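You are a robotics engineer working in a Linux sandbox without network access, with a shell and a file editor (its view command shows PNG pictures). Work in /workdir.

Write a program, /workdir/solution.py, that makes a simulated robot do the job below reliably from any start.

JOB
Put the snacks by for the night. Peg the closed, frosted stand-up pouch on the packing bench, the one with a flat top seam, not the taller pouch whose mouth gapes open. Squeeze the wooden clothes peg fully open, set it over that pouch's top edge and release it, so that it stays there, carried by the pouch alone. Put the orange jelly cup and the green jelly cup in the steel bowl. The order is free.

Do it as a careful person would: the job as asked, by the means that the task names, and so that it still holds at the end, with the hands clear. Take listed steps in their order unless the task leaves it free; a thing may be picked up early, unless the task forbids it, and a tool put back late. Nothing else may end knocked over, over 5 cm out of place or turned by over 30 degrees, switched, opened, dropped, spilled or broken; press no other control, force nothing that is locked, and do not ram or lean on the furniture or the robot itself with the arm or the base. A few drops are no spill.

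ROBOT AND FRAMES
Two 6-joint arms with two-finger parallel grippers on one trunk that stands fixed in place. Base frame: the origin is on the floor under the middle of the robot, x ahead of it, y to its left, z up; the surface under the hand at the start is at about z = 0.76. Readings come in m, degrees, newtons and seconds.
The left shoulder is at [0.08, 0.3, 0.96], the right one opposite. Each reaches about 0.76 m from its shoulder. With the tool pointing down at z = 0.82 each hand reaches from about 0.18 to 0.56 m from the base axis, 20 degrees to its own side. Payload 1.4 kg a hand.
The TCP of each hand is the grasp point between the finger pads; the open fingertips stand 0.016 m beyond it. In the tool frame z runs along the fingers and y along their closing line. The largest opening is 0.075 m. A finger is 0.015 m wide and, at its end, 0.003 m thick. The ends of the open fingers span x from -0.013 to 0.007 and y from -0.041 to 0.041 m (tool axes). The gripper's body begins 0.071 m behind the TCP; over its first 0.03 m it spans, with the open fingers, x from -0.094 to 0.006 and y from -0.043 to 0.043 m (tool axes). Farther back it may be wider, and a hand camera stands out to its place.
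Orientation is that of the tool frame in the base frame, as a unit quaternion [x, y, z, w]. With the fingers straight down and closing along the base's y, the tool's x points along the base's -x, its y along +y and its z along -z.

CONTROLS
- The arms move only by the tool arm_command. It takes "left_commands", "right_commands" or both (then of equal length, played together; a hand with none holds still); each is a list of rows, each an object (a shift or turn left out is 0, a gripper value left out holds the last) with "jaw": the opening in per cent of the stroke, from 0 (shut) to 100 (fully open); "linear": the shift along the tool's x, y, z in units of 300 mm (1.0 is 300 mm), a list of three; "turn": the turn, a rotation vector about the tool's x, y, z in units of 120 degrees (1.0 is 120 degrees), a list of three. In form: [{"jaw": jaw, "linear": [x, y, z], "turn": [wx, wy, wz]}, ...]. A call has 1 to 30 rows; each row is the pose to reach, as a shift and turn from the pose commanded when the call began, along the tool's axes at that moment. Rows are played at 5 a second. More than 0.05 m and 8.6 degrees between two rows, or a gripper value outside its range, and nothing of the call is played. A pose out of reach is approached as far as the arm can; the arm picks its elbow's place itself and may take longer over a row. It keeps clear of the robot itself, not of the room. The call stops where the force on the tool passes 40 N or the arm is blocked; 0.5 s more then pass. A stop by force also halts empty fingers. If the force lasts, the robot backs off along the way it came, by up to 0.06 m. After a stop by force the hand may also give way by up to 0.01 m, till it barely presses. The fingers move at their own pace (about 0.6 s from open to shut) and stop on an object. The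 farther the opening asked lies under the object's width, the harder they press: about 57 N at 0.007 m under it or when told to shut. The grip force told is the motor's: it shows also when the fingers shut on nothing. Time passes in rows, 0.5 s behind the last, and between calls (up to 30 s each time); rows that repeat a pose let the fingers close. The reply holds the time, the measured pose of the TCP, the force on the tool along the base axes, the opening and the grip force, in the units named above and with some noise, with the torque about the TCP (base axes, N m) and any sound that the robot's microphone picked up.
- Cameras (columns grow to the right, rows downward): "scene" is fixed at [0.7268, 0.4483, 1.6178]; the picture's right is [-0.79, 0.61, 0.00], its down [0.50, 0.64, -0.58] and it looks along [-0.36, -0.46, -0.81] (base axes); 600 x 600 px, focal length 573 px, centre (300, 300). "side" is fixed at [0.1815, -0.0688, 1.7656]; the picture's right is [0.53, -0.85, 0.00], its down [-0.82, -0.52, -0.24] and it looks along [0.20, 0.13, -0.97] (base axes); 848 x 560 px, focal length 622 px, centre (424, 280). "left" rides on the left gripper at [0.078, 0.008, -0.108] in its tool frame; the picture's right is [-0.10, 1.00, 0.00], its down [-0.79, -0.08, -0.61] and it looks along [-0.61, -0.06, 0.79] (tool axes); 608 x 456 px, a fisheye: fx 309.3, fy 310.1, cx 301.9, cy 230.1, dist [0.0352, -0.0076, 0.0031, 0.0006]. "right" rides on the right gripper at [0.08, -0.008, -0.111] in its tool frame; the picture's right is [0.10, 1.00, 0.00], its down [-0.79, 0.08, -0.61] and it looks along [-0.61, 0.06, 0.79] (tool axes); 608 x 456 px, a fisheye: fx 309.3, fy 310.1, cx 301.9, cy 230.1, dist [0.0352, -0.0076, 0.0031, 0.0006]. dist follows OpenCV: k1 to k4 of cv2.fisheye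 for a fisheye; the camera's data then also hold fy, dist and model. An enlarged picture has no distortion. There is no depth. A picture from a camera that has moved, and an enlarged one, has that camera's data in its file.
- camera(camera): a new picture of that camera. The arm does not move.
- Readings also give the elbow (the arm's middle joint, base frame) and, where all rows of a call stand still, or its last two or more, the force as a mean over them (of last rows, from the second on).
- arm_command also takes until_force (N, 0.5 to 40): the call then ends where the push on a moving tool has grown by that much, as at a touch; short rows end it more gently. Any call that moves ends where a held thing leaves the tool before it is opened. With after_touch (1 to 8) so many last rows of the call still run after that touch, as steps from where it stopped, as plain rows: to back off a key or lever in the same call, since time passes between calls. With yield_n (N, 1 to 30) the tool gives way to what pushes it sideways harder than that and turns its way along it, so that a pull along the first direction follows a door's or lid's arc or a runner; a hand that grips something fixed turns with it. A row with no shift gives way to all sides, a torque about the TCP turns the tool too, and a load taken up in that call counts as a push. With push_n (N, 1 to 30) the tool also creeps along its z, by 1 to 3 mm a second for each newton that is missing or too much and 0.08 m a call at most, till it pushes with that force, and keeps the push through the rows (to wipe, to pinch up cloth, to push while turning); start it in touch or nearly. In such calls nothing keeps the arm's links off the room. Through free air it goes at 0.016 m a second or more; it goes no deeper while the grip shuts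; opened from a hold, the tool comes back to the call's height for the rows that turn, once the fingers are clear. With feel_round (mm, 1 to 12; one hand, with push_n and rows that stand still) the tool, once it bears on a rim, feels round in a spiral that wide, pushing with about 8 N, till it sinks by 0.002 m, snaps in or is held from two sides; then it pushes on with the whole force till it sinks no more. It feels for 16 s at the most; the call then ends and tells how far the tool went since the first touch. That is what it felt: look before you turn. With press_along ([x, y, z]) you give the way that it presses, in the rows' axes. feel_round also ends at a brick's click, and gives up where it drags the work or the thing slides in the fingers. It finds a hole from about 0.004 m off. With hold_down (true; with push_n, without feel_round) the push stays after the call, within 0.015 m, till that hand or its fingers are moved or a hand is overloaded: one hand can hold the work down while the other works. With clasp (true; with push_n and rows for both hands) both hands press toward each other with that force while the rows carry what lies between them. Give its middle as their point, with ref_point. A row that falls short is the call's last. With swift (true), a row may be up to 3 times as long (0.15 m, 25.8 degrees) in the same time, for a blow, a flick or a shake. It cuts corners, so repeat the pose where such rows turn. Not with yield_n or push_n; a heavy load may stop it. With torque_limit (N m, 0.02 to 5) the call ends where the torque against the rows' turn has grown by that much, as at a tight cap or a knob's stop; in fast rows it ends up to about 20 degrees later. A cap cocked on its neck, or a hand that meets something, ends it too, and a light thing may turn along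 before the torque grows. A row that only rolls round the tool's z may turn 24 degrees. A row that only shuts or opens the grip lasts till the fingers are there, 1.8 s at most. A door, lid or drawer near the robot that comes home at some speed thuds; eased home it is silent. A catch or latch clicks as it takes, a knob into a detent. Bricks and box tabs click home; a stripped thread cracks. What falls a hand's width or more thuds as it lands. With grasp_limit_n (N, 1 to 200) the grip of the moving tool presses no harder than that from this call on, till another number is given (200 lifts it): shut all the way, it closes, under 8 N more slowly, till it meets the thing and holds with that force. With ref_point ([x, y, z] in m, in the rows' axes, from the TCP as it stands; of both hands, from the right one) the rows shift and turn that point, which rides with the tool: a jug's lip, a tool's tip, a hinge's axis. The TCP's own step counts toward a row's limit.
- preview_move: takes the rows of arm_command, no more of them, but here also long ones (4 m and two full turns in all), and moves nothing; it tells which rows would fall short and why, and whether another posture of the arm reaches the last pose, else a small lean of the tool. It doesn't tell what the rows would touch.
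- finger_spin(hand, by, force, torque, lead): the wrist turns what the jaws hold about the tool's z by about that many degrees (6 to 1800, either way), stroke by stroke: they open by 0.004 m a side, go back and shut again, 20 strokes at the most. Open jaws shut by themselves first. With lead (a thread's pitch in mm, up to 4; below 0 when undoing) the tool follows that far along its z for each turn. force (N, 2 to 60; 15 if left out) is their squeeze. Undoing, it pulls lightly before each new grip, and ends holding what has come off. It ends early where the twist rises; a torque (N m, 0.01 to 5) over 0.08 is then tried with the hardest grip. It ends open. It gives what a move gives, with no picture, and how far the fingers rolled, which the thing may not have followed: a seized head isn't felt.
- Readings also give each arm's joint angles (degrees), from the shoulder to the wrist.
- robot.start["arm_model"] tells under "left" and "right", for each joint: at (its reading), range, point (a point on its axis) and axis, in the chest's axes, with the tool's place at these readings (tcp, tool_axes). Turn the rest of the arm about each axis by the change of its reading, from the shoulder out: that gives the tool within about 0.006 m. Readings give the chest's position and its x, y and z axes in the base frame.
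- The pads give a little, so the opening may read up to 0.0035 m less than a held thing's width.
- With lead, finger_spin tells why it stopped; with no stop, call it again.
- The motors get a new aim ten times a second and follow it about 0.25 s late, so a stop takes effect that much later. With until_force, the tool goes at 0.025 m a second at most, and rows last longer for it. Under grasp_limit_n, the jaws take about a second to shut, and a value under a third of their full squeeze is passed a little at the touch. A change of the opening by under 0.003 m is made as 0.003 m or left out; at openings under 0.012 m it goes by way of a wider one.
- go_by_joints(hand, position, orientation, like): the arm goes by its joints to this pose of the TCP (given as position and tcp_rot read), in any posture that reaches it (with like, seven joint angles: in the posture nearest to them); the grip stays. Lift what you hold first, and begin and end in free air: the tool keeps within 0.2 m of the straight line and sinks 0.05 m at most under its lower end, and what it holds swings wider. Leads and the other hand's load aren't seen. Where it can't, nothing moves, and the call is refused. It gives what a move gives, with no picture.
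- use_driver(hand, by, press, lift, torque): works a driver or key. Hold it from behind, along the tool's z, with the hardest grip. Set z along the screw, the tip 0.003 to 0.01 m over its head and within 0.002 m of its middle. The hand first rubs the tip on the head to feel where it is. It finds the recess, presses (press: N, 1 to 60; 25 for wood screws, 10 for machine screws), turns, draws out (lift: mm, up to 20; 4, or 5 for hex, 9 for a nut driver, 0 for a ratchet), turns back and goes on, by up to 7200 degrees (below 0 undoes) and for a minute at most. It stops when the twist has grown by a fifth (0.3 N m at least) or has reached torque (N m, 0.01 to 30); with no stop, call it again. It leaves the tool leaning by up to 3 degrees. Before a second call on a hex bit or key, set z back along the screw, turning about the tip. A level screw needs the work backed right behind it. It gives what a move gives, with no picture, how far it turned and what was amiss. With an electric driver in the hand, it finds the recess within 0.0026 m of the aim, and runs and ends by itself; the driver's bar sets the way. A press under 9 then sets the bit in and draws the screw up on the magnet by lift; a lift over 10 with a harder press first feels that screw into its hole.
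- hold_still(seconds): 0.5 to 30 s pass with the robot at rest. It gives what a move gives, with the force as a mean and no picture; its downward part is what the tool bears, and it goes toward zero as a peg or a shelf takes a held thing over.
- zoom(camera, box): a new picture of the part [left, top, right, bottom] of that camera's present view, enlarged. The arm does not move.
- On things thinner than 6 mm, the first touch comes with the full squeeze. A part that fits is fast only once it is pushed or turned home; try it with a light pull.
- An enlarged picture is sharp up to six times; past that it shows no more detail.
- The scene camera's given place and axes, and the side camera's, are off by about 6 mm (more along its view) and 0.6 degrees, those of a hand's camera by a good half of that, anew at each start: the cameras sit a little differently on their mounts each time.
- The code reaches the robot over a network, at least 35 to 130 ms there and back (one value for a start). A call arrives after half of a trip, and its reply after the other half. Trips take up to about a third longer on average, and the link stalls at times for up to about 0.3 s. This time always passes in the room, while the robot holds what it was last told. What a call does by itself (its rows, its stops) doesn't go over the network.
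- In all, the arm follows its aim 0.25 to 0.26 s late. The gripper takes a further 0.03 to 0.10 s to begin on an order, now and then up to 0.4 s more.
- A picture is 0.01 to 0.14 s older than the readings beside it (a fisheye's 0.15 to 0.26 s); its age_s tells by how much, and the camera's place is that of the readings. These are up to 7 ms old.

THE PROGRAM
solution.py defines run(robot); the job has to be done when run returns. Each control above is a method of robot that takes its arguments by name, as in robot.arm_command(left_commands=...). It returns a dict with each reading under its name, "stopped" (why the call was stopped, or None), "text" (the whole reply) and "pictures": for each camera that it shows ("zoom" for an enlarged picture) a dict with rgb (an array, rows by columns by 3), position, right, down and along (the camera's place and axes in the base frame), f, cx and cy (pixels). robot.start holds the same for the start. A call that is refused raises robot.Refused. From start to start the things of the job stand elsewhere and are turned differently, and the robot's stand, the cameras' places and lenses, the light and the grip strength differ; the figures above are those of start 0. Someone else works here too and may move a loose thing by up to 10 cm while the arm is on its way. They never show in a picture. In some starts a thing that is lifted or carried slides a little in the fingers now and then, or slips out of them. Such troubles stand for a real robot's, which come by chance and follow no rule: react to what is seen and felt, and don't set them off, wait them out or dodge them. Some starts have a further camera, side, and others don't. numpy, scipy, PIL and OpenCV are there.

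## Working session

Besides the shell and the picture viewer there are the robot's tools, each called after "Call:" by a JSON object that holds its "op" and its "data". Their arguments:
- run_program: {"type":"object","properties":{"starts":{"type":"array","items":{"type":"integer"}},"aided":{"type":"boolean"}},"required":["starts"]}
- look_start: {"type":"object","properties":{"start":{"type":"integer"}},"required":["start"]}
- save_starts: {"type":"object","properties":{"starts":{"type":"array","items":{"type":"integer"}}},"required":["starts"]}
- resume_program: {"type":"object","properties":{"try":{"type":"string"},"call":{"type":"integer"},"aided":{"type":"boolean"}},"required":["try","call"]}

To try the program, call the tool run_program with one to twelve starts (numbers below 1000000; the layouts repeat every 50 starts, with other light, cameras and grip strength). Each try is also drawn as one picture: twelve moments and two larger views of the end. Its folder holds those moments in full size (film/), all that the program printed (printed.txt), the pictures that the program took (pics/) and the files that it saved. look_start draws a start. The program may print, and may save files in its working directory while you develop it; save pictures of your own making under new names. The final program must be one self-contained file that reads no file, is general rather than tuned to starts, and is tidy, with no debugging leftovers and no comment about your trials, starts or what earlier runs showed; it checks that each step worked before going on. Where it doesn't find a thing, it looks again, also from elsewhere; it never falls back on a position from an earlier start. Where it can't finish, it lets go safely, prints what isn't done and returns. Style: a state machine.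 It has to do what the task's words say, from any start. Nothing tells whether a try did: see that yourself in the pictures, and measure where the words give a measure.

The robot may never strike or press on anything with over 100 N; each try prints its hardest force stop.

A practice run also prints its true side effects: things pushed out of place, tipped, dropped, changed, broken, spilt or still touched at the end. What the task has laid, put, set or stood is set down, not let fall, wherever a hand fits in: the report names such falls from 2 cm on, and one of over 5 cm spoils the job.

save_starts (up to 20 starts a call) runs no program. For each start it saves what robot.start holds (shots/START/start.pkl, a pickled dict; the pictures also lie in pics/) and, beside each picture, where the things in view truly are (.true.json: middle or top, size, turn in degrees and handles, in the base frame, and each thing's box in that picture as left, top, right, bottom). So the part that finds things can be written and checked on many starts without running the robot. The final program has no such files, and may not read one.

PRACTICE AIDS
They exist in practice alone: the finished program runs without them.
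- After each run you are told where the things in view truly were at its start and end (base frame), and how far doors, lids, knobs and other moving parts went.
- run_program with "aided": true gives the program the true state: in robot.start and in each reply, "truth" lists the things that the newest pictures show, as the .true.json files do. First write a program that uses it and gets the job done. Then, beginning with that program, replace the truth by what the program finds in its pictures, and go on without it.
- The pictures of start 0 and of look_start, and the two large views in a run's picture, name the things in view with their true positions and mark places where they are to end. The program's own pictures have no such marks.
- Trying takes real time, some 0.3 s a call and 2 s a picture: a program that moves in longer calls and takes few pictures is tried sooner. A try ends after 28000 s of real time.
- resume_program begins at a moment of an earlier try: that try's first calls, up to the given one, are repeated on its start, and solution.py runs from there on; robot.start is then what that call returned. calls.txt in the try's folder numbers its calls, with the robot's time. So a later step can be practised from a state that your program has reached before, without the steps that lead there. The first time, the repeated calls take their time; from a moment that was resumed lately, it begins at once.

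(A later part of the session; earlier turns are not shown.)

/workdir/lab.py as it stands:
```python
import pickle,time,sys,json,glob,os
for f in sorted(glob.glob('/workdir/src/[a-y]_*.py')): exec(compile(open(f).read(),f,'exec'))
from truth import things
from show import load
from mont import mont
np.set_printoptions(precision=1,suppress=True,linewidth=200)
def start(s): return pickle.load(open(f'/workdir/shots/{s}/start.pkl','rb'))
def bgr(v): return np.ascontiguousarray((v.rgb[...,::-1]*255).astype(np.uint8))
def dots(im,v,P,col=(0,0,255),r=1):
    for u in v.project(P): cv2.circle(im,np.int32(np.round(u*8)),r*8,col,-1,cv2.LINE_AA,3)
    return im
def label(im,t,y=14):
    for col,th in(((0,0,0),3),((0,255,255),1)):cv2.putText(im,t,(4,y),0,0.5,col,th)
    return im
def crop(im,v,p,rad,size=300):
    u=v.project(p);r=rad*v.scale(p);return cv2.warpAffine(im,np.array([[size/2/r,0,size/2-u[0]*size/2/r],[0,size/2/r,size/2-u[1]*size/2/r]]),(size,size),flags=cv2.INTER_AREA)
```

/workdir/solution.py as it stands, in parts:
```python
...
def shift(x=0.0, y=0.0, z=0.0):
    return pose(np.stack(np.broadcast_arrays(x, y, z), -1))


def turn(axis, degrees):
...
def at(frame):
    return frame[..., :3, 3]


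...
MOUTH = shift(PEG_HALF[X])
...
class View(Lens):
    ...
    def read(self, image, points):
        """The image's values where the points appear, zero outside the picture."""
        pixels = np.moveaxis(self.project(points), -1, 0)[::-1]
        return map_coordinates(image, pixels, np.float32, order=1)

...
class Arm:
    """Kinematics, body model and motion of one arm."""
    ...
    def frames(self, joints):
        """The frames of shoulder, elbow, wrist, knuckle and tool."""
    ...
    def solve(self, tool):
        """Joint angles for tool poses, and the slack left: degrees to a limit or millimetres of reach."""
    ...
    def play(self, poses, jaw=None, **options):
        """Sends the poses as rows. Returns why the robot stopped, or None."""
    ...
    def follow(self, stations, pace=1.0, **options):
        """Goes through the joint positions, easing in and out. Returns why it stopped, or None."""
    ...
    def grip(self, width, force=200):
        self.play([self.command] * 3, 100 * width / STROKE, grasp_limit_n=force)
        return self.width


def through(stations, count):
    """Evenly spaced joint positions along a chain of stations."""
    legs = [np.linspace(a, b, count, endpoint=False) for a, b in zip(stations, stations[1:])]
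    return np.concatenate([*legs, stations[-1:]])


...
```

```bash
cd /workdir && sed -n 70,125p exp_head.py; for r in runs/0{2,3,4}?_start0; do echo "== $r $(grep -cE '.' $r/printed.txt)"; tail -3 $r/printed.txt | cut -c1-210; done | head -130
```

```text
    P.move([x0 - p[0], 0, 0.014 - p[2]]); p = P.see()
    for i in range(8):
        if p[2] < 0.002: break
        p = step(-0.003, y0 - p[1] if abs(p[1] - y0) > 0.0004 else 0)
    print('entry', p * 1000)
    for i in range(6):
        if p[2] < -depth + 0.0015: break
        p = step(max(-0.01, -depth - p[2]), 0); print(p * 1000, end=' ')
    P.see('seated')

def ease(robot, limits=(14, 6, 1, 1)):
    for f in limits:
        o = robot.arm_command(left_commands=[{'jaw': 0}] * 3, grasp_limit_n=f)
        tell(o, f'limit {f} F {o["left_grasp_force"]} pouch {[(t.get("tilt"), t.get("yaw")) for t in T(o, "green")]}')
        if T(o, "green")[0].get('tilt') is None: break
def enter(P, x0, y0, depth, skew):
    arm = P.arm
    def step(dz, dy):
        arm.creep(P.grip @ MOUTH, dz, P.pouch[:3, Y], dy)
        return P.see()
    P.R = turn(Z, skew)[:3, :3] @ P.R
    p = P.see()
    P.move([x0 - p[0], 0, 0.016 - p[2]]); p = P.see()
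    for i in range(9):
        if p[2] < 0.002: break
        p = step(-0.003, y0 - p[1] if abs(p[1] - y0) > 0.0004 else 0)
    print('entry', p * 1000, 'skew', np.degrees(np.arcsin((inverse(P.pouch) @ P.peg)[1, 1])))
    for i in range(6):
        if p[2] < -depth + 0.0008: break
        p = step(max(-0.003, -depth - p[2]), 0); print(p * 1000, end=' ')
    P.see('seated')

def cycle(robot, limits):
    for f in limits:
        o = robot.arm_command(left_commands=[{'jaw': 0}] * 3, grasp_limit_n=f)
    tell(o, f'limits {limits} F {o["left_grasp_force"]}')
    o = robot.arm_command(left_commands=[{'jaw': 26}] * 3)
    g = T(o, "green")[0]
    tell(o, f'   open {g.get("tilt"), g.get("yaw")}')
    if g.get('tilt') is None: return False
    o = robot.arm_command(left_commands=[{'jaw': 0}] * 3, grasp_limit_n=5)
    o = robot.arm_command(left_commands=[{'jaw': 0}] * 3, grasp_limit_n=28)
    g = T(o, "green")[0]
    tell(o, f'   regrip {g.get("tilt"), g.get("yaw")}')
    return g.get('tilt') is not None
== runs/020_start0 8
hover [-3.6 -1.9  7.8] [-10.    0.4   5.3] -> [-7.1 -0.1  1.1] 0.62 0.77 0.0083 [[464, 117, 952], [479, 111, 840]] [0]
hover [-8.1 -0.9  7.2] [-9.9 -0.3  1.5] -> [-9.6  0.5  4.2] 0.75 0.76 0.0083 [[455, 111, 948], [481, 107, 841]] [3]
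hover [-6.6  2.5  6.3] [-7.3  2.4  4.2] -> [-6.9  1.6  1.3] 0.75 0.53 0.0083 [[447, 133, 945], [481, 116, 841]] [3]
== runs/021_start0 19
open 0.03 [-8.1  1.3 -6.8] 0.94 0.36 0.0302 [[513, 144, 765], [479, 111, 839]] [None]
back [-24.5   2.   17.9] 0.94 0.32 0.0302 [[513, 144, 765], [479, 111, 839]] [None]
end [-24.3   2.4  17.5] 0.94 0.30 0.0302 [[513, 144, 765], [479, 111, 839]] [None]
== runs/022_start0 17
dz 8.0 dy 0.0 -> [-20.5   0.7  24.2] [0.0, 1.11, -2.4, 2.23, 0.0, 0.0] [0.02, -0.02, -1.96, 1.76, -0.21, 0.18]
dz -4.0 dy 0.0 -> [-21.4   0.9  22.4] [0.0, -1.06, 1.43, -1.31, 0.0, -0.0] [-0.12, -0.0, 0.28, -0.3, -0.07, -0.11]
dz -4.0 dy 0.0 -> [-21.3   0.9  19.3] [0.0, -0.06, 0.99, -0.93, 0.0, -0.0] [0.07, -0.11, 1.17, -1.04, 0.04, 0.06]
== runs/023_start0 0
== runs/024_start0 13
dz -3.0 dy 0.0 F2.0 [ -8.8   0.7 -11.5] 1.00 0.66 0.0085 [[470, 112, 946], [479, 111, 840]] [0]
dz -3.0 dy 0.0 F2.7 [ -8.6   0.6 -13. ] 1.00 0.67 0.0083 [[472, 111, 944], [479, 110, 840]] [1]
dz -3.0 dy 0.0 F3.6 [ -8.5   0.4 -13.7] 1.00 0.68 0.0083 [[473, 110, 943], [480, 110, 840]] [1]
== runs/025_start0 6
wait [-6.7 -1.7 -9. ] 0.94 0.36 0.0305 [[503, -27, 766], [479, 111, 839]] [None]
back [-24.9   2.2   6.5] 1.00 0.35 0.0305 [[503, -27, 766], [479, 111, 839]] [None]
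end [-25.1   2.    3.6] 1.00 0.35 0.0305 [[503, -27, 766], [479, 111, 839]] [None]
== runs/026_start0 17
open 0.02 [ -4.2  -0.6 -10.7] 1.00 0.31 0.02 [[469, 224, 765], [479, 113, 838]] [None, 90] [-0.0] 0.3
open 0.03 [ -3.8  -3.5 -10.7] 1.00 0.32 0.03 [[469, 224, 765], [479, 113, 838]] [None, 90] [-0.0] 0.1
end [ -4.6  -3.9 -11.2] 1.00 0.32 0.03 [[469, 224, 765], [479, 113, 838]] [None, 90] [-0.0] 0.1
== runs/027_start0 12
F1.7 [ -2.   -5.1 -22.7] 1.00 0.32 0.0 [[481, 174, 765], [479, 114, 838]] [None, 90] [-0.0] 17.3
F1.1 [ -2.2  -5.1 -25.6] 1.00 0.32 0.0 [[481, 174, 765], [479, 114, 838]] [None, 90] [-0.0] 17.7
F1.6 [ -1.   -5.  -27.6] 1.00 0.36 0.0 [[481, 174, 765], [479, 114, 838]] [None, 90] [-0.0] 17.4
== runs/028_start0 10
open [{'centre': [0.479, 0.111, 0.839], 'corners': [[0.544, 0.113, 0.919], [0.414, 0.117, 0.918], [0.414, 0.111, 0.897], [0.544, 0.107, 0.885]], 'top_z': 0.919}]
away [{'centre': [0.479, 0.111, 0.839], 'corners': [[0.544, 0.113, 0.919], [0.414, 0.116, 0.919], [0.414, 0.111, 0.897], [0.544, 0.107, 0.885]], 'top_z': 0.919}]
home [{'centre': [0.479, 0.111, 0.839], 'corners': [[0.544, 0.113, 0.919], [0.414, 0.116, 0.919], [0.414, 0.111, 0.897], [0.544, 0.107, 0.885]], 'top_z': 0.919}]
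== runs/029_start0 19
  File "solution.py", line 1201, in track
    raise Setback(f'the {name} is not where it was')
<run_path>.Setback: the peg is not where it was
== runs/030_start0 14
 [-1000.      0.      0.     74.5]
 [    0.      0.      0.   1000. ]]
not done: peg
== runs/031_start0 11
dz -3.0 dy 0.0 F2.5 [ -8.5  -1.1 -24.9] 0.75 0.82 0.0085 [[468, 110, 932], [479, 110, 838]] [None, 97] [12.0] 26.0
dz -3.0 dy 0.0 F3.4 [ -7.5  -4.1 -26.5] 0.88 0.76 0.0085 [[469, 110, 930], [479, 111, 837]] [None, 97] [12.0] 26.3
dz -3.0 dy 0.0 F2.8 [ -8.1  -4.5 -27.6] 0.88 0.81 0.0085 [[469, 110, 928], [479, 111, 837]] [None, 97] [12.0] 26.0
== runs/032_start0 11
dz -4.0 dy 0.0 F1.2 [-11.7   1.1 -18.4] 1.00 0.74 0.0085 [[467, 112, 937], [479, 111, 839]] [None, 96] [12.0] 26.2
dz -4.0 dy 0.0 F1.9 [ -9.8   0.6 -21.3] 0.88 0.74 0.0085 [[468, 112, 935], [479, 111, 839]] [None, 96] [12.0] 26.0
dz -4.0 dy 0.0 F0.7 [-10.7   0.6 -23.9] 0.88 0.76 0.0085 [[468, 112, 932], [479, 111, 839]] [None, 96] [12.0] 25.8
== runs/033_start0 8
later 155.3 [([475, 276, 766], -0.0, None), ([475, 276, 769], None, 180)]
later 176.0 [([475, 276, 766], -0.0, None), ([475, 276, 769], None, 180)]
later 206.7 [([475, 276, 766], -0.0, None), ([475, 276, 769], None, 180)]
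== runs/034_start0 16
 165.6 [506  19 765] -0.0 tilt 90 w 0.0127 [0.0, 0.0, 1.0] 
 171.2 [506  19 765] -0.0 tilt 90 w 0.0127 [0.0, 0.0, 1.0] 
 181.8 [506  19 765] -0.0 tilt 90 w 0.0127 [0.0, 0.0, 1.0] 
== runs/035_start0 13
 113.3 [427 179 766] -0.0 tilt 180 w 0.0455 [0.52, 0.85, 0.0] 
 133.9 [427 179 766] -0.0 tilt 180 w 0.0455 [0.52, 0.85, 0.0] 
[None]
== runs/036_start0 13
 153.7 [457  76 765] -0.0 tilt 90 w 0.0445 [0.0, 0.0, -1.0] 
 174.3 [457  76 765] -0.0 tilt 90 w 0.0445 [0.0, 0.0, -1.0] 
[None]
== runs/037_start0 12
 149.5 [473 116 923] -0.0 tilt 58 w 0.0445 [0.97, -0.13, -0.21] SOUND
 152.1 [468  84 875] -0.0 tilt 82 w 0.0445 [0.86, 0.46, -0.23] 
 157.7 [445  83 765] -0.0 tilt 90 w 0.0445 [0.0, 0.0, 1.0] 
== runs/038_start0 16
 122.0 [470 112 952] 7.4 tilt 94 w 0.0447 [1.0, 0.0, -0.06] 
 142.6 [470 112 952] 7.4 tilt 94 w 0.0447 [1.0, 0.0, -0.06] 
[0]
== runs/039_start0 12
p None [505 163 768] -0.0 tilt 104 w None [-0.04, -0.24, -0.97] 
 117.1 [504 174 765] -0.0 tilt 90 w 0.0455 [0.0, 0.0, -1.0] 
[None]
== runs/040_start0 12
p None [476 179 768] -0.0 tilt 89 w None [0.02, 0.06, 1.0] 
 115.4 [476 180 765] -0.0 tilt 90 w 0.0445 [0.0, 0.0, 1.0] 
[None]
== runs/041_start0 8
limit 1 F 5.3 pouch [(0, -2.0)] 115.3 [473 112 949] 9.6 tilt 95 w 0.0095 [1.0, 0.03, -0.06] 
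 116.3 [735  75 836] -0.0 tilt 49 w 0.0445 [-0.48, 0.64, 0.61] SOUND
 117.5 [786   4 765] -0.0 tilt 90 w 0.0445 [0.0, 0.0, -1.0] 
== runs/042_start0 18
   regrip (0, -3.0) 135.5 [470 112 951] 12.0 tilt 96 w 0.008 [1.0, 0.0, -0.07] 
limits (18,) F 30.1 136.7 [470 112 951] 12.0 tilt 96 w 0.008 [1.0, 0.0, -0.07] 
   open (None, None) 138.1 [525 178 765] -0.0 tilt 90 w 0.019 [0.01, 0.0, -1.0] SOUND
== runs/043_start0 6
depth -4.7 y 0.9 F 5.5 115.5 [470 112 950] 3.2 tilt 92 w 0.0107 [1.0, -0.03, -0.06] 
SOUND
   open (None, None) 116.8 [532 183 766] -0.0 tilt 180 w 0.0198 [0.88, 0.47, 0.01] SOUND
== runs/044_start0 14
regrip F 42.3 (None, None) [0.4651, 0.1131, 0.9772] 116.4 [469 112 950] 12.0 tilt 96 w 0.008 [1.0, -0.03, -0.06] SOUND
creep F 41.3 (None, None) [0.4653, 0.1134, 0.9772] 117.4 [469 112 950] 12.0 tilt 96 w 0.008 [1.0, -0.03, -0.06] 
14 F 41.0 (None, None) [0.4653, 0.1134, 0.9771] 118.6 [469 112 950] 12.0 tilt 96 w 0.008 [1.0, -0.03, -0.06] 
== runs/045_start0 1
0.0095 F 0.0 (None, None) 106.6 [529 259 765] -0.0 tilt 90 w 0.0085 [0.0, 0.0, -1.0] SOUND
== runs/046_start0 1
0.0118 F 0.0 (None, None) 106.2 [498 136 872] -0.0 tilt 56 w 0.0135 [0.04, 0.56, -0.83] SOUND
== runs/047_start0 14
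limit 6 F 7.9 pouch [(0, -3.0)] 127.5 [468 113 956] 7.4 tilt 94 w 0.0097 [0.99, -0.02, -0.16] 
 128.9 [468 113 956] 6.3 tilt 92 w 0.0168 [0.99, 0.01, -0.16] 
 149.5 [468 112 956] 6.3 tilt 92 w 0.0168 [0.99, 0.02, -0.16] 
== runs/048_start0 9
p None [487 143 874] -0.0 tilt 144 w None [0.69, -0.6, 0.4] 
 153.3 [479 148 855] -0.0 tilt 114 w 0.0445 [0.99, 0.05, 0.16] 
 154.4 [528 166 765] -0.0 tilt 90 w 0.0445 [0.0, 0.0, -1.0] 
```

```bash
cd /workdir && ls runs/086_start17 | grep -v "^fit" ; ls runs/086_start17/pics | tail -5; tail -12 runs/086_start17/calls.txt | cut -c1-260; cat runs/086_start17/pics/$(ls runs/086_start17/pics | grep json | tail -1) | head -c 1500; cat mouth.py
```

```text
calls.txt
cover147.jpg
cover147.pkl
film
film.png
log.txt
pics
printed.txt
solution.py
166_zoom.png
168_zoom.json
168_zoom.png
177_zoom.json
177_zoom.png
138 261.5 s arm_command
139 261.6 s zoom
140 263.4 s arm_command
141 264.6 s arm_command
142 265.9 s arm_command
143 267.4 s arm_command
144 268.8 s arm_command
145 270.7 s arm_command
146 275.3 s hold_still
147 275.4 s zoom
148 278.1 s arm_command
149 281.9 s arm_command
{"position": [0.4841, -0.1316, 0.9962], "right": [-0.9095, 0.4157, -0.006], "down": [0.0181, 0.0541, 0.9984], "along": [0.4154, 0.9078, -0.0567], "f": 605.7, "cx": 322.9, "cy": 521.1, "age_s": 0.215}import sys,re
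# compact view of the seating: per dab (seen y, seen z | true y, true z | height by readings)
for run in sys.argv[1:]:
  L=open(f'runs/{run}/log.txt').read().split('\n');o=run;cur=''
  num=lambda s:[float(x) for x in s.split()]
  for l in L:
    m=re.search(r'\[(\d+)\] see_mouth \[(.*?)\] tip (\S+) lean (\S+) skew (\S+) w=(\S+)(?: \| pivot est \[(.*?)\] true \[(.*?)\] jaw (\S+) ptilt (\S+))?',l)
    if m:
        e=num(m[2]);cur=f'{e[1]:.1f},{e[2]:.1f}'
        if m[7]: t=num(m[8]);p=num(m[7]);cur+=f'|{t[1]-p[1]+e[1]:.1f},{t[2]:.0f}'+(f' pt{m[10]}' if m[10]!='0' else '')
        elif 'SOFT' in l:cur+=' SOFT'
        last=m
    elif ' dab ' in l:
        h=num(re.search(r'-> \[(.*?)\]',l)[1])[2];E=float(l.split()[-1]);o+=f' ({cur}|{h-E if st else h-900:.1f})'
    elif re.search(r'FEEL|STRADDLE|LET_GO',l):
        st='STRADDLE' in l;o+='\n'+re.sub(r' t=\S+| \[\'.*','',l)+f' x{num(last[2])[0]:.0f} tip{last[3]} lean{last[4]} skew{last[5]} w{last[6]}'
    elif re.search(r'grip \w+ \(0, (28|14|6)\)',l):o+=' '+l.split('->')[1]
    elif re.match('[a-z_]+:',l):o+='\n'+l
  print(o)
```

```bash
cd /workdir && cat > x_rel.py <<'EOF'
np.set_printoptions(precision=1, suppress=True, linewidth=200)
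def run(robot):
    class L:
        readings = robot.start
        def move(s, **k):
            s.readings = robot.arm_command(**k); return s.readings['stopped']
    link = L(); name = 'left' if robot.start['left_width'] < 0.012 else 'right'
    arm = Arm(link, name); M = shift(0.017, 0, 0.025) @ turn(Y, -30) @ MOUTH
    e = np.eye(6)
    def go(arm, stations, n=5):
        aim = arm.solve(arm.command)[0]
        arm.play(arm.frames(through([aim + s for s in [np.zeros(6), *stations]], n)[1:])[-1])
    go(arm, [-4.5 * e[1]])
    print(name, arm.joints)
    z = lambda arm: at(arm.tool @ M)[Z] * 1000
    for tag, fs in {'fine': (28, 25, 22, 20, 18, 16, 14, 16, 20, 24, 28, 200), 'coarse': (28, 14, 28, 200)}.items():
        for k in range(4):
            go(arm, [-2.8 * e[1], -1.4 * e[1], 0 * e[1]]); z0 = z(arm); o = []; w = []; F = []
            for f in fs:
                arm.grip(0, f); o.append(z(arm) - z0); w.append(arm.width * 1000); F.append(arm.squeeze)
            print(tag, np.array(o), np.array(w), *([np.array(F)] if k == 0 else []))
    other = Arm(link, 'right' if name == 'left' else 'left')
    other.follow([np.array([-5.0, 40, 70, 30, 90, 0])])
    print(other.joints, at(other.tool))
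    for k in range(4):
        go(other, [-2.8 * e[1], -1.4 * e[1], 0 * e[1]]); z0 = z(other); o = []
        for w, f in ((0.03, 200), (0.034, 200), (0.02, 200), (0, 200), (0, 28), (0, 14), (0, 6), (0.03, 200)):
            other.grip(w, f); o.append(z(other) - z0)
        print('empty', np.array(o))
EOF
(cat src/a_*.py src/c_*.py; cat x_rel.py) > solution.py
```

```text
(no output)
```

Call:
{"op": "resume_program", "data": {"try": "086_start14", "call": 119, "aided": true}}

```text
start 14: the program ran to its end; ended at 353 s after 110 calls; force stops 0; side effects: peg is still touched; peg jaw is still touched; picture: runs/091_start14/film.png
truly, at the start (base frame, m): clothes peg jaw middle [0.397, -0.072, 0.769], turned to -0.0 degrees (shut 0.0, open 12.0); clothes peg middle [0.394, -0.076, 0.763], turned 53.0 degrees; green wafer roll pouch middle [0.611, 0.064, 0.84], turned 107.0 degrees; jelly cup middle [0.508, 0.112, 0.771], turned -174.0 degrees; steel mixing bowl middle [0.722, -0.194, 0.805], turned 145.0 degrees; jelly cup middle [0.481, -0.185, 0.771], turned -108.0 degrees; sealer timer dial middle [0.611, -0.415, 0.791], turned to 0.0 degrees (shut 0.0, open 240.0); memo pad middle [0.629, 0.28, 0.764], turned -110.0 degrees; clear wrapper middle [0.671, 0.311, 0.76], its own corners [[0.638, 0.349, 0.76], [0.63, 0.28, 0.76], [0.705, 0.272, 0.76], [0.712, 0.341, 0.76]], 100% lying open; sealer arm middle [0.763, -0.42, 0.902], turned to -0.0 degrees (shut 0.0, open 20.0); heat sealer middle [0.78, -0.42, 0.809], turned -90.0 degrees; tea carton flap middle [0.777, 0.162, 0.768], turned to 52.0 degrees (shut 0.0, open 88.0)
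truly, at the end (base frame, m): clothes peg jaw middle [0.592, 0.11, 0.985], turned to 12.0 degrees (shut 0.0, open 12.0); clothes peg middle [0.598, 0.112, 0.99], turned 68.0 degrees; green wafer roll pouch middle [0.611, 0.064, 0.84], turned 107.0 degrees; jelly cup middle [0.508, 0.112, 0.771], turned -174.0 degrees; steel mixing bowl middle [0.722, -0.194, 0.805], turned 145.0 degrees; jelly cup middle [0.481, -0.185, 0.771], turned -108.0 degrees; sealer timer dial middle [0.611, -0.415, 0.791], turned to 0.0 degrees (shut 0.0, open 240.0); sealer arm middle [0.763, -0.42, 0.902], turned to -0.0 degrees (shut 0.0, open 20.0); heat sealer middle [0.78, -0.42, 0.809], turned -90.0 degrees; memo pad middle [0.629, 0.28, 0.764], turned -110.0 degrees; tea carton flap middle [0.777, 0.162, 0.768], turned to 52.0 degrees (shut 0.0, open 88.0); clear wrapper middle [0.671, 0.311, 0.76], its own corners [[0.638, 0.349, 0.76], [0.63, 0.28, 0.76], [0.705, 0.272, 0.76], [0.712, 0.341, 0.76]], 100% lying open; tea carton middle [0.843, 0.167, 0.772], turned 94.0 degrees; foil tea packet middle [0.845, 0.167, 0.77], turned 94.0 degrees; vanilla sachet middle [0.947, 0.164, 0.764], turned -108.0 degrees
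truly, parts that move: clothes peg jaw turns from 0 (shut) to 12 (open) degrees: -0 at the start, -0 to 12 on the way, 12 at the end; sealer timer dial turns from 0 (shut) to 240 (open) degrees: 0 at the start, 0 to 0 on the way, 0 at the end; sealer arm turns from 0 (shut) to 20 (open) degrees: -0 at the start, -0 to -0 on the way, -0 at the end; tea carton flap turns from 0 (shut) to 88 (open) degrees: 52 at the start, 52 to 52 on the way, 52 at the end
left [  9.2  48.   38.6  59.7  45.8 -46.7]
fine [-2.5 -2.6 -1.6 -1.6 -1.6 -1.5 -1.5 -1.6 -1.6 -1.6 -1.6 -1.6] [8.3 8.3 8.3 8.3 8.3 9.  9.7 9.7 9.7 9.  8.3 7.9] [28.4 29.2 22.1 22.2 22.  19.2 16.8 17.1 17.  20.3 24.1 53.8]
fine [ 0.1  0.1 -3.9 -3.9 -3.9 -3.9 -3.9 -3.9 -3.9 -3.9 -3.9 -3.9] [8.3 8.3 8.6 8.6 8.6 9.  9.7 9.7 9.7 9.  8.3 7.9]
fine [-5.2 -5.1 -5.1 -5.  -5.  -4.9 -4.9 -4.8 -4.8 -4.2 -4.2 -4.2] [7.9 7.9 8.3 8.3 8.3 8.6 9.  9.  9.  8.3 7.9 7.6]
fine [-0.6 -0.7 -1.  -1.1 -0.7 -0.8 -1.  -1.  -1.  -7.  -4.5 -4.1] [7.9 7.9 8.3 8.3 8.6 8.6 9.  9.  9.  8.3 8.3 7.9]
coarse [-0.1 -0.3 -1.6 -1.4] [8.3 9.  8.3 7.9] [28.1 17.8 27.1 54.6]
coarse [ 0.1 -4.1 -4.4 -4.4] [8.3 9.  8.3 7.9]
coarse [-3.4 -4.1 -4.6 -4.5] [8.3 9.  7.9 7.6]
coarse [-2.  -3.  -5.  -4.9] [8.3 9.  8.3 7.9]
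[-4.9 39.  71.  30.8 90.1  0. ] [ 0.6 -0.3  0.9]
empty [-0.7 -0.7 -0.7 -0.8 -0.7 -0.7 -0.7 -1. ]
empty [-0.1 -0.8 -1.3 -1.8 -1.8 -1.8 -1.8 -1.6]
empty [-0.9 -1.  -1.  -1.  -1.1 -1.1 -1.2 -1.2]
empty [-0.1 -1.1 -1.2 -1.3 -1.3 -1.4 -1.5 -1.5]
```

```bash
cd /workdir && python3 - <<'EOF'
s=open('x_rel.py').read()
a=s.index("    for tag, fs in")
s=s[:a]+'''    for tag, pre, fs in (('fine', (28, 22), (18, 16, 14)), ('one', (28, 22), (14,)), ('fine20', (28, 20), (17, 14))):
        for k in range(6):
            arm.grip(0, 28); arm.grip(0); w0 = arm.width * 1000
            for f in pre: arm.grip(0, f)
            go(arm, [-2.8 * e[1], -1.4 * e[1], 0 * e[1]]); z0 = z(arm); o = []; w = [w0, arm.width * 1000]; F = [arm.squeeze]
            j = [t['now'] for t in robot.camera(camera='left')['truth'] if t['name'] == 'clothes peg jaw'] if k % 3 == 0 else ''
            for f in fs:
                arm.grip(0, f); o.append(z(arm) - z0); w.append(arm.width * 1000); F.append(arm.squeeze)
            print(tag, np.array(o), np.array(w), np.array(F), j)
'''
open('x_rel.py','w').write(s)
EOF
(cat src/a_*.py src/c_*.py; cat x_rel.py) > solution.py
```

```text
(no output)
```

Call:
{"op": "resume_program", "data": {"try": "086_start14", "call": 119, "aided": true}}

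```text
start 14: the program ran to its end; ended at 385 s after 133 calls; force stops 0; side effects: peg is still touched; peg jaw is still touched; picture: runs/092_start14/film.png
truly, at the start (base frame, m): clothes peg jaw middle [0.397, -0.072, 0.769], turned to -0.0 degrees (shut 0.0, open 12.0); clothes peg middle [0.394, -0.076, 0.763], turned 53.0 degrees; green wafer roll pouch middle [0.611, 0.064, 0.84], turned 107.0 degrees; jelly cup middle [0.508, 0.112, 0.771], turned -174.0 degrees; steel mixing bowl middle [0.722, -0.194, 0.805], turned 145.0 degrees; jelly cup middle [0.481, -0.185, 0.771], turned -108.0 degrees; sealer timer dial middle [0.611, -0.415, 0.791], turned to 0.0 degrees (shut 0.0, open 240.0); memo pad middle [0.629, 0.28, 0.764], turned -110.0 degrees; clear wrapper middle [0.671, 0.311, 0.76], its own corners [[0.638, 0.349, 0.76], [0.63, 0.28, 0.76], [0.705, 0.272, 0.76], [0.712, 0.341, 0.76]], 100% lying open; sealer arm middle [0.763, -0.42, 0.902], turned to -0.0 degrees (shut 0.0, open 20.0); heat sealer middle [0.78, -0.42, 0.809], turned -90.0 degrees; tea carton flap middle [0.777, 0.162, 0.768], turned to 52.0 degrees (shut 0.0, open 88.0)
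truly, at the end (base frame, m): clothes peg jaw middle [0.592, 0.109, 0.984], turned to 12.0 degrees (shut 0.0, open 12.0); clothes peg middle [0.598, 0.111, 0.989], turned 64.0 degrees; green wafer roll pouch middle [0.611, 0.064, 0.84], turned 107.0 degrees; jelly cup middle [0.508, 0.112, 0.771], turned -174.0 degrees; steel mixing bowl middle [0.722, -0.194, 0.805], turned 145.0 degrees; jelly cup middle [0.481, -0.185, 0.771], turned -108.0 degrees; memo pad middle [0.629, 0.28, 0.764], turned -110.0 degrees; tea carton flap middle [0.777, 0.162, 0.768], turned to 52.0 degrees (shut 0.0, open 88.0); clear wrapper middle [0.671, 0.311, 0.76], its own corners [[0.638, 0.349, 0.76], [0.63, 0.28, 0.76], [0.705, 0.272, 0.76], [0.712, 0.341, 0.76]], 100% lying open; tea carton middle [0.843, 0.167, 0.772], turned 94.0 degrees; foil tea packet middle [0.845, 0.167, 0.77], turned 94.0 degrees; sealer timer dial middle [0.611, -0.415, 0.791], turned to 0.0 degrees (shut 0.0, open 240.0); vanilla sachet middle [0.947, 0.164, 0.764], turned -108.0 degrees; sealer arm middle [0.763, -0.42, 0.902], turned to -0.0 degrees (shut 0.0, open 20.0)
truly, parts that move: clothes peg jaw turns from 0 (shut) to 12 (open) degrees: -0 at the start, -0 to 12 on the way, 12 at the end; sealer timer dial turns from 0 (shut) to 240 (open) degrees: 0 at the start, 0 to 0 on the way, 0 at the end; sealer arm turns from 0 (shut) to 20 (open) degrees: -0 at the start, -0 to -0 on the way, -0 at the end; tea carton flap turns from 0 (shut) to 88 (open) degrees: 52 at the start, 52 to 52 on the way, 52 at the end
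left [  9.2  48.   38.6  59.7  45.8 -46.7]
fine [ 0.3  0.6 -0.2] [7.9 8.6 8.6 9.  9.7] [21.8 21.8 19.7 16.7] [12.0]
fine [-0.3 -2.  -5.8] [7.9 8.6 8.6 9.  9.7] [22.4 22.6 19.7 16.4] 
fine [-0.5 -2.4 -2.4] [7.9 8.3 8.3 8.6 8.6] [20.2 20.6 18.1 18.7] 
fine [ 0.2  0.  -0.1] [7.6 7.9 7.9 8.6 8.6] [22.6 22.4 17.9 18.2] [12.0]
fine [-2.1 -2.2 -2.2] [7.6 7.9 7.9 8.6 8.6] [22.2 21.9 18.6 18.6] 
fine [-1.1 -2.3 -2.3] [7.6 7.9 7.9 7.9 7.9] [20.3 21.  16.6 17. ] 
one [-0.7] [7.2 7.9 7.9] [22.6 16.8] [12.0]
one [-0.3] [7.2 7.9 7.9] [22.1 16.9] 
one [-0.9] [7.2 7.9 7.9] [22.9 16.9] 
one [-2.4] [7.6 7.9 7.9] [22.3 17.1] [12.0]
one [-0.3] [7.6 7.9 7.9] [22.1 16.4] 
one [-0.9] [7.6 7.9 7.9] [21.9 16.9] 
fine20 [1.5 1.4] [7.6 7.9 7.9 7.9] [22.4 16.9 17. ] [12.0]
fine20 [0.2 0.1] [7.6 7.9 7.9 7.9] [21.9 16.7 17.3] 
fine20 [-0.2 -0.2] [7.6 7.9 7.9 7.9] [22.4 16.6 16.8] 
fine20 [-1.4 -1.4] [7.6 7.9 7.9 7.9] [22.9 16.6 17.4] [12.0]
fine20 [-1.4 -1.4] [7.6 7.9 7.9 7.9] [22.1 16.8 16.7] 
fine20 [-1.8 -1.8] [7.6 7.9 7.9 7.9] [22.2 16.1 17.1]
```

```bash
cd /workdir && ls runs/086_start18 | grep -E "cover|left_peg|right_peg" | tr '\n' ' ' | cut -c1-1500; ls runs/*/cover*.jpg; cat mont.py t20.py; grep -nE "cover|LET_GO|HOVER" runs/086_start18/log.txt
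```

```text
cover128.jpg cover128.pkl fit012_right_peg_0.89.jpg fit013_left_peg_1.00.jpg fit014_left_peg_1.00.jpg fit015_left_peg_1.00.jpg fit016_left_peg_1.00.jpg fit017_left_peg_1.00.jpg fit018_left_peg_1.00.jpg fit019_left_peg_1.00.jpg fit020_left_peg_1.00.jpg fit021_left_peg_1.00.jpg fit022_left_peg_1.00.jpg fit033_right_peg_0.94.jpg fit034_right_peg_0.98.jpg fit035_right_peg_0.97.jpg fit036_right_peg_0.97.jpg fit037_right_peg_0.97.jpg fit038_right_peg_0.98.jpg fit039_right_peg_0.98.jpg fit040_right_peg_0.97.jpg fit041_right_peg_0.97.jpg fit042_right_peg_0.99.jpg fit043_right_peg_0.99.jpg fit044_right_peg_0.36.jpg fit045_right_peg_0.50.jpg fit046_right_peg_0.40.jpg fit050_right_peg_0.38.jpg fit051_right_peg_0.42.jpg fit052_right_peg_0.31.jpg fit055_right_peg_0.35.jpg fit056_right_peg_0.48.jpg fit057_right_peg_0.39.jpg 
runs/071_start19/cover614.jpg
runs/071_start2/cover203.jpg
runs/071_start5/cover170.jpg
runs/075_start15/cover297.jpg
runs/075_start6/cover199.jpg
runs/075_start8/cover246.jpg
runs/075_start9/cover231.jpg
runs/079_start14/cover146.jpg
runs/079_start15/cover146.jpg
runs/086_start14/cover127.jpg
runs/086_start17/cover147.jpg
runs/086_start18/cover128.jpg
import sys,cv2,numpy as np
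def mont(ims,cols,out,w=None):
    if w: ims=[cv2.resize(i,(w,int(i.shape[0]*w/i.shape[1])),interpolation=cv2.INTER_AREA) for i in ims]
    H=max(i.shape[0] for i in ims);W=max(i.shape[1] for i in ims)
    rows=(len(ims)+cols-1)//cols
    M=np.zeros((H*rows,W*cols,3),np.uint8)
    for k,i in enumerate(ims):
        r,c=divmod(k,cols);M[r*H:r*H+i.shape[0],c*W:c*W+i.shape[1]]=i
    cv2.imwrite(out,M)
if __name__=='__main__':
    out=sys.argv[1];cols=int(sys.argv[2]);w=int(sys.argv[3])
    ims=[]
    for f in sys.argv[4:]:
        i=cv2.imread(f)
        if w: i=cv2.resize(i,(w,int(i.shape[0]*w/i.shape[1])),interpolation=cv2.INTER_AREA if w<i.shape[1] else cv2.INTER_CUBIC)
        cv2.putText(i,'/'.join(f.replace('/pics','').split('/')[-2:])[-34:],(4,14),0,0.45,(0,0,0),3);cv2.putText(i,'/'.join(f.replace('/pics','').split('/')[-2:])[-34:],(4,14),0,0.45,(0,255,255),1)
        ims.append(i)
    mont(ims,cols,out)
from lab import *
import pickle,sys
def load(p):
    d=pickle.load(open(p,'rb'));v=View(d['data'],d['gain']);v.frame=d['frame'];return d,v
if __name__=='__main__':
  ims=[]
  for p in sys.argv[1:]:
    d,v=load(p);g=d['a'][0]
    w,h=wood_masks(v,v.scale(at(g)))
    im=(v.rgb[...,::-1]*255).astype(np.uint8).copy()
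    c=cv2.findContours(np.uint8(w),cv2.RETR_LIST,cv2.CHAIN_APPROX_NONE)[0];cv2.drawContours(im,c,-1,(0,255,0),1)
    for u in v.project(carry(g,outline(v,peg_slats(),g,.002))):cv2.circle(im,np.int32(u),1,(0,0,255),-1)
    ims.append(cv2.resize(im,(600,600)))
    for s in (-.12,-.06,0,.06,.12):
        o,q=fit_peg(v,pose(s*(at(g)-at(v.frame)))@g,*d['a'][1:]);print(s,round(q,2),at(o)*1000)
  cv2.imwrite('v/m.png',np.hstack(ims))
104:[74] t=106.3 HOVER ['peg'] right
203:[120] t=223.1 LET_GO ['peg'] right
211:  cover 0.00
```

```bash
cd /workdir && python3 mont.py v/m.png 4 380 runs/086_start18/cover128.jpg runs/086_start18/fit044_right_peg_0.36.jpg runs/086_start18/fit055_right_peg_0.35.jpg runs/086_start17/cover147.jpg runs/086_start14/cover127.jpg runs/079_start15/cover146.jpg runs/075_start6/cover199.jpg runs/075_start8/cover246.jpg runs/075_start9/cover231.jpg runs/071_start2/cover203.jpg runs/071_start5/cover170.jpg runs/071_start19/cover614.jpg
```

```text
(no output)
```

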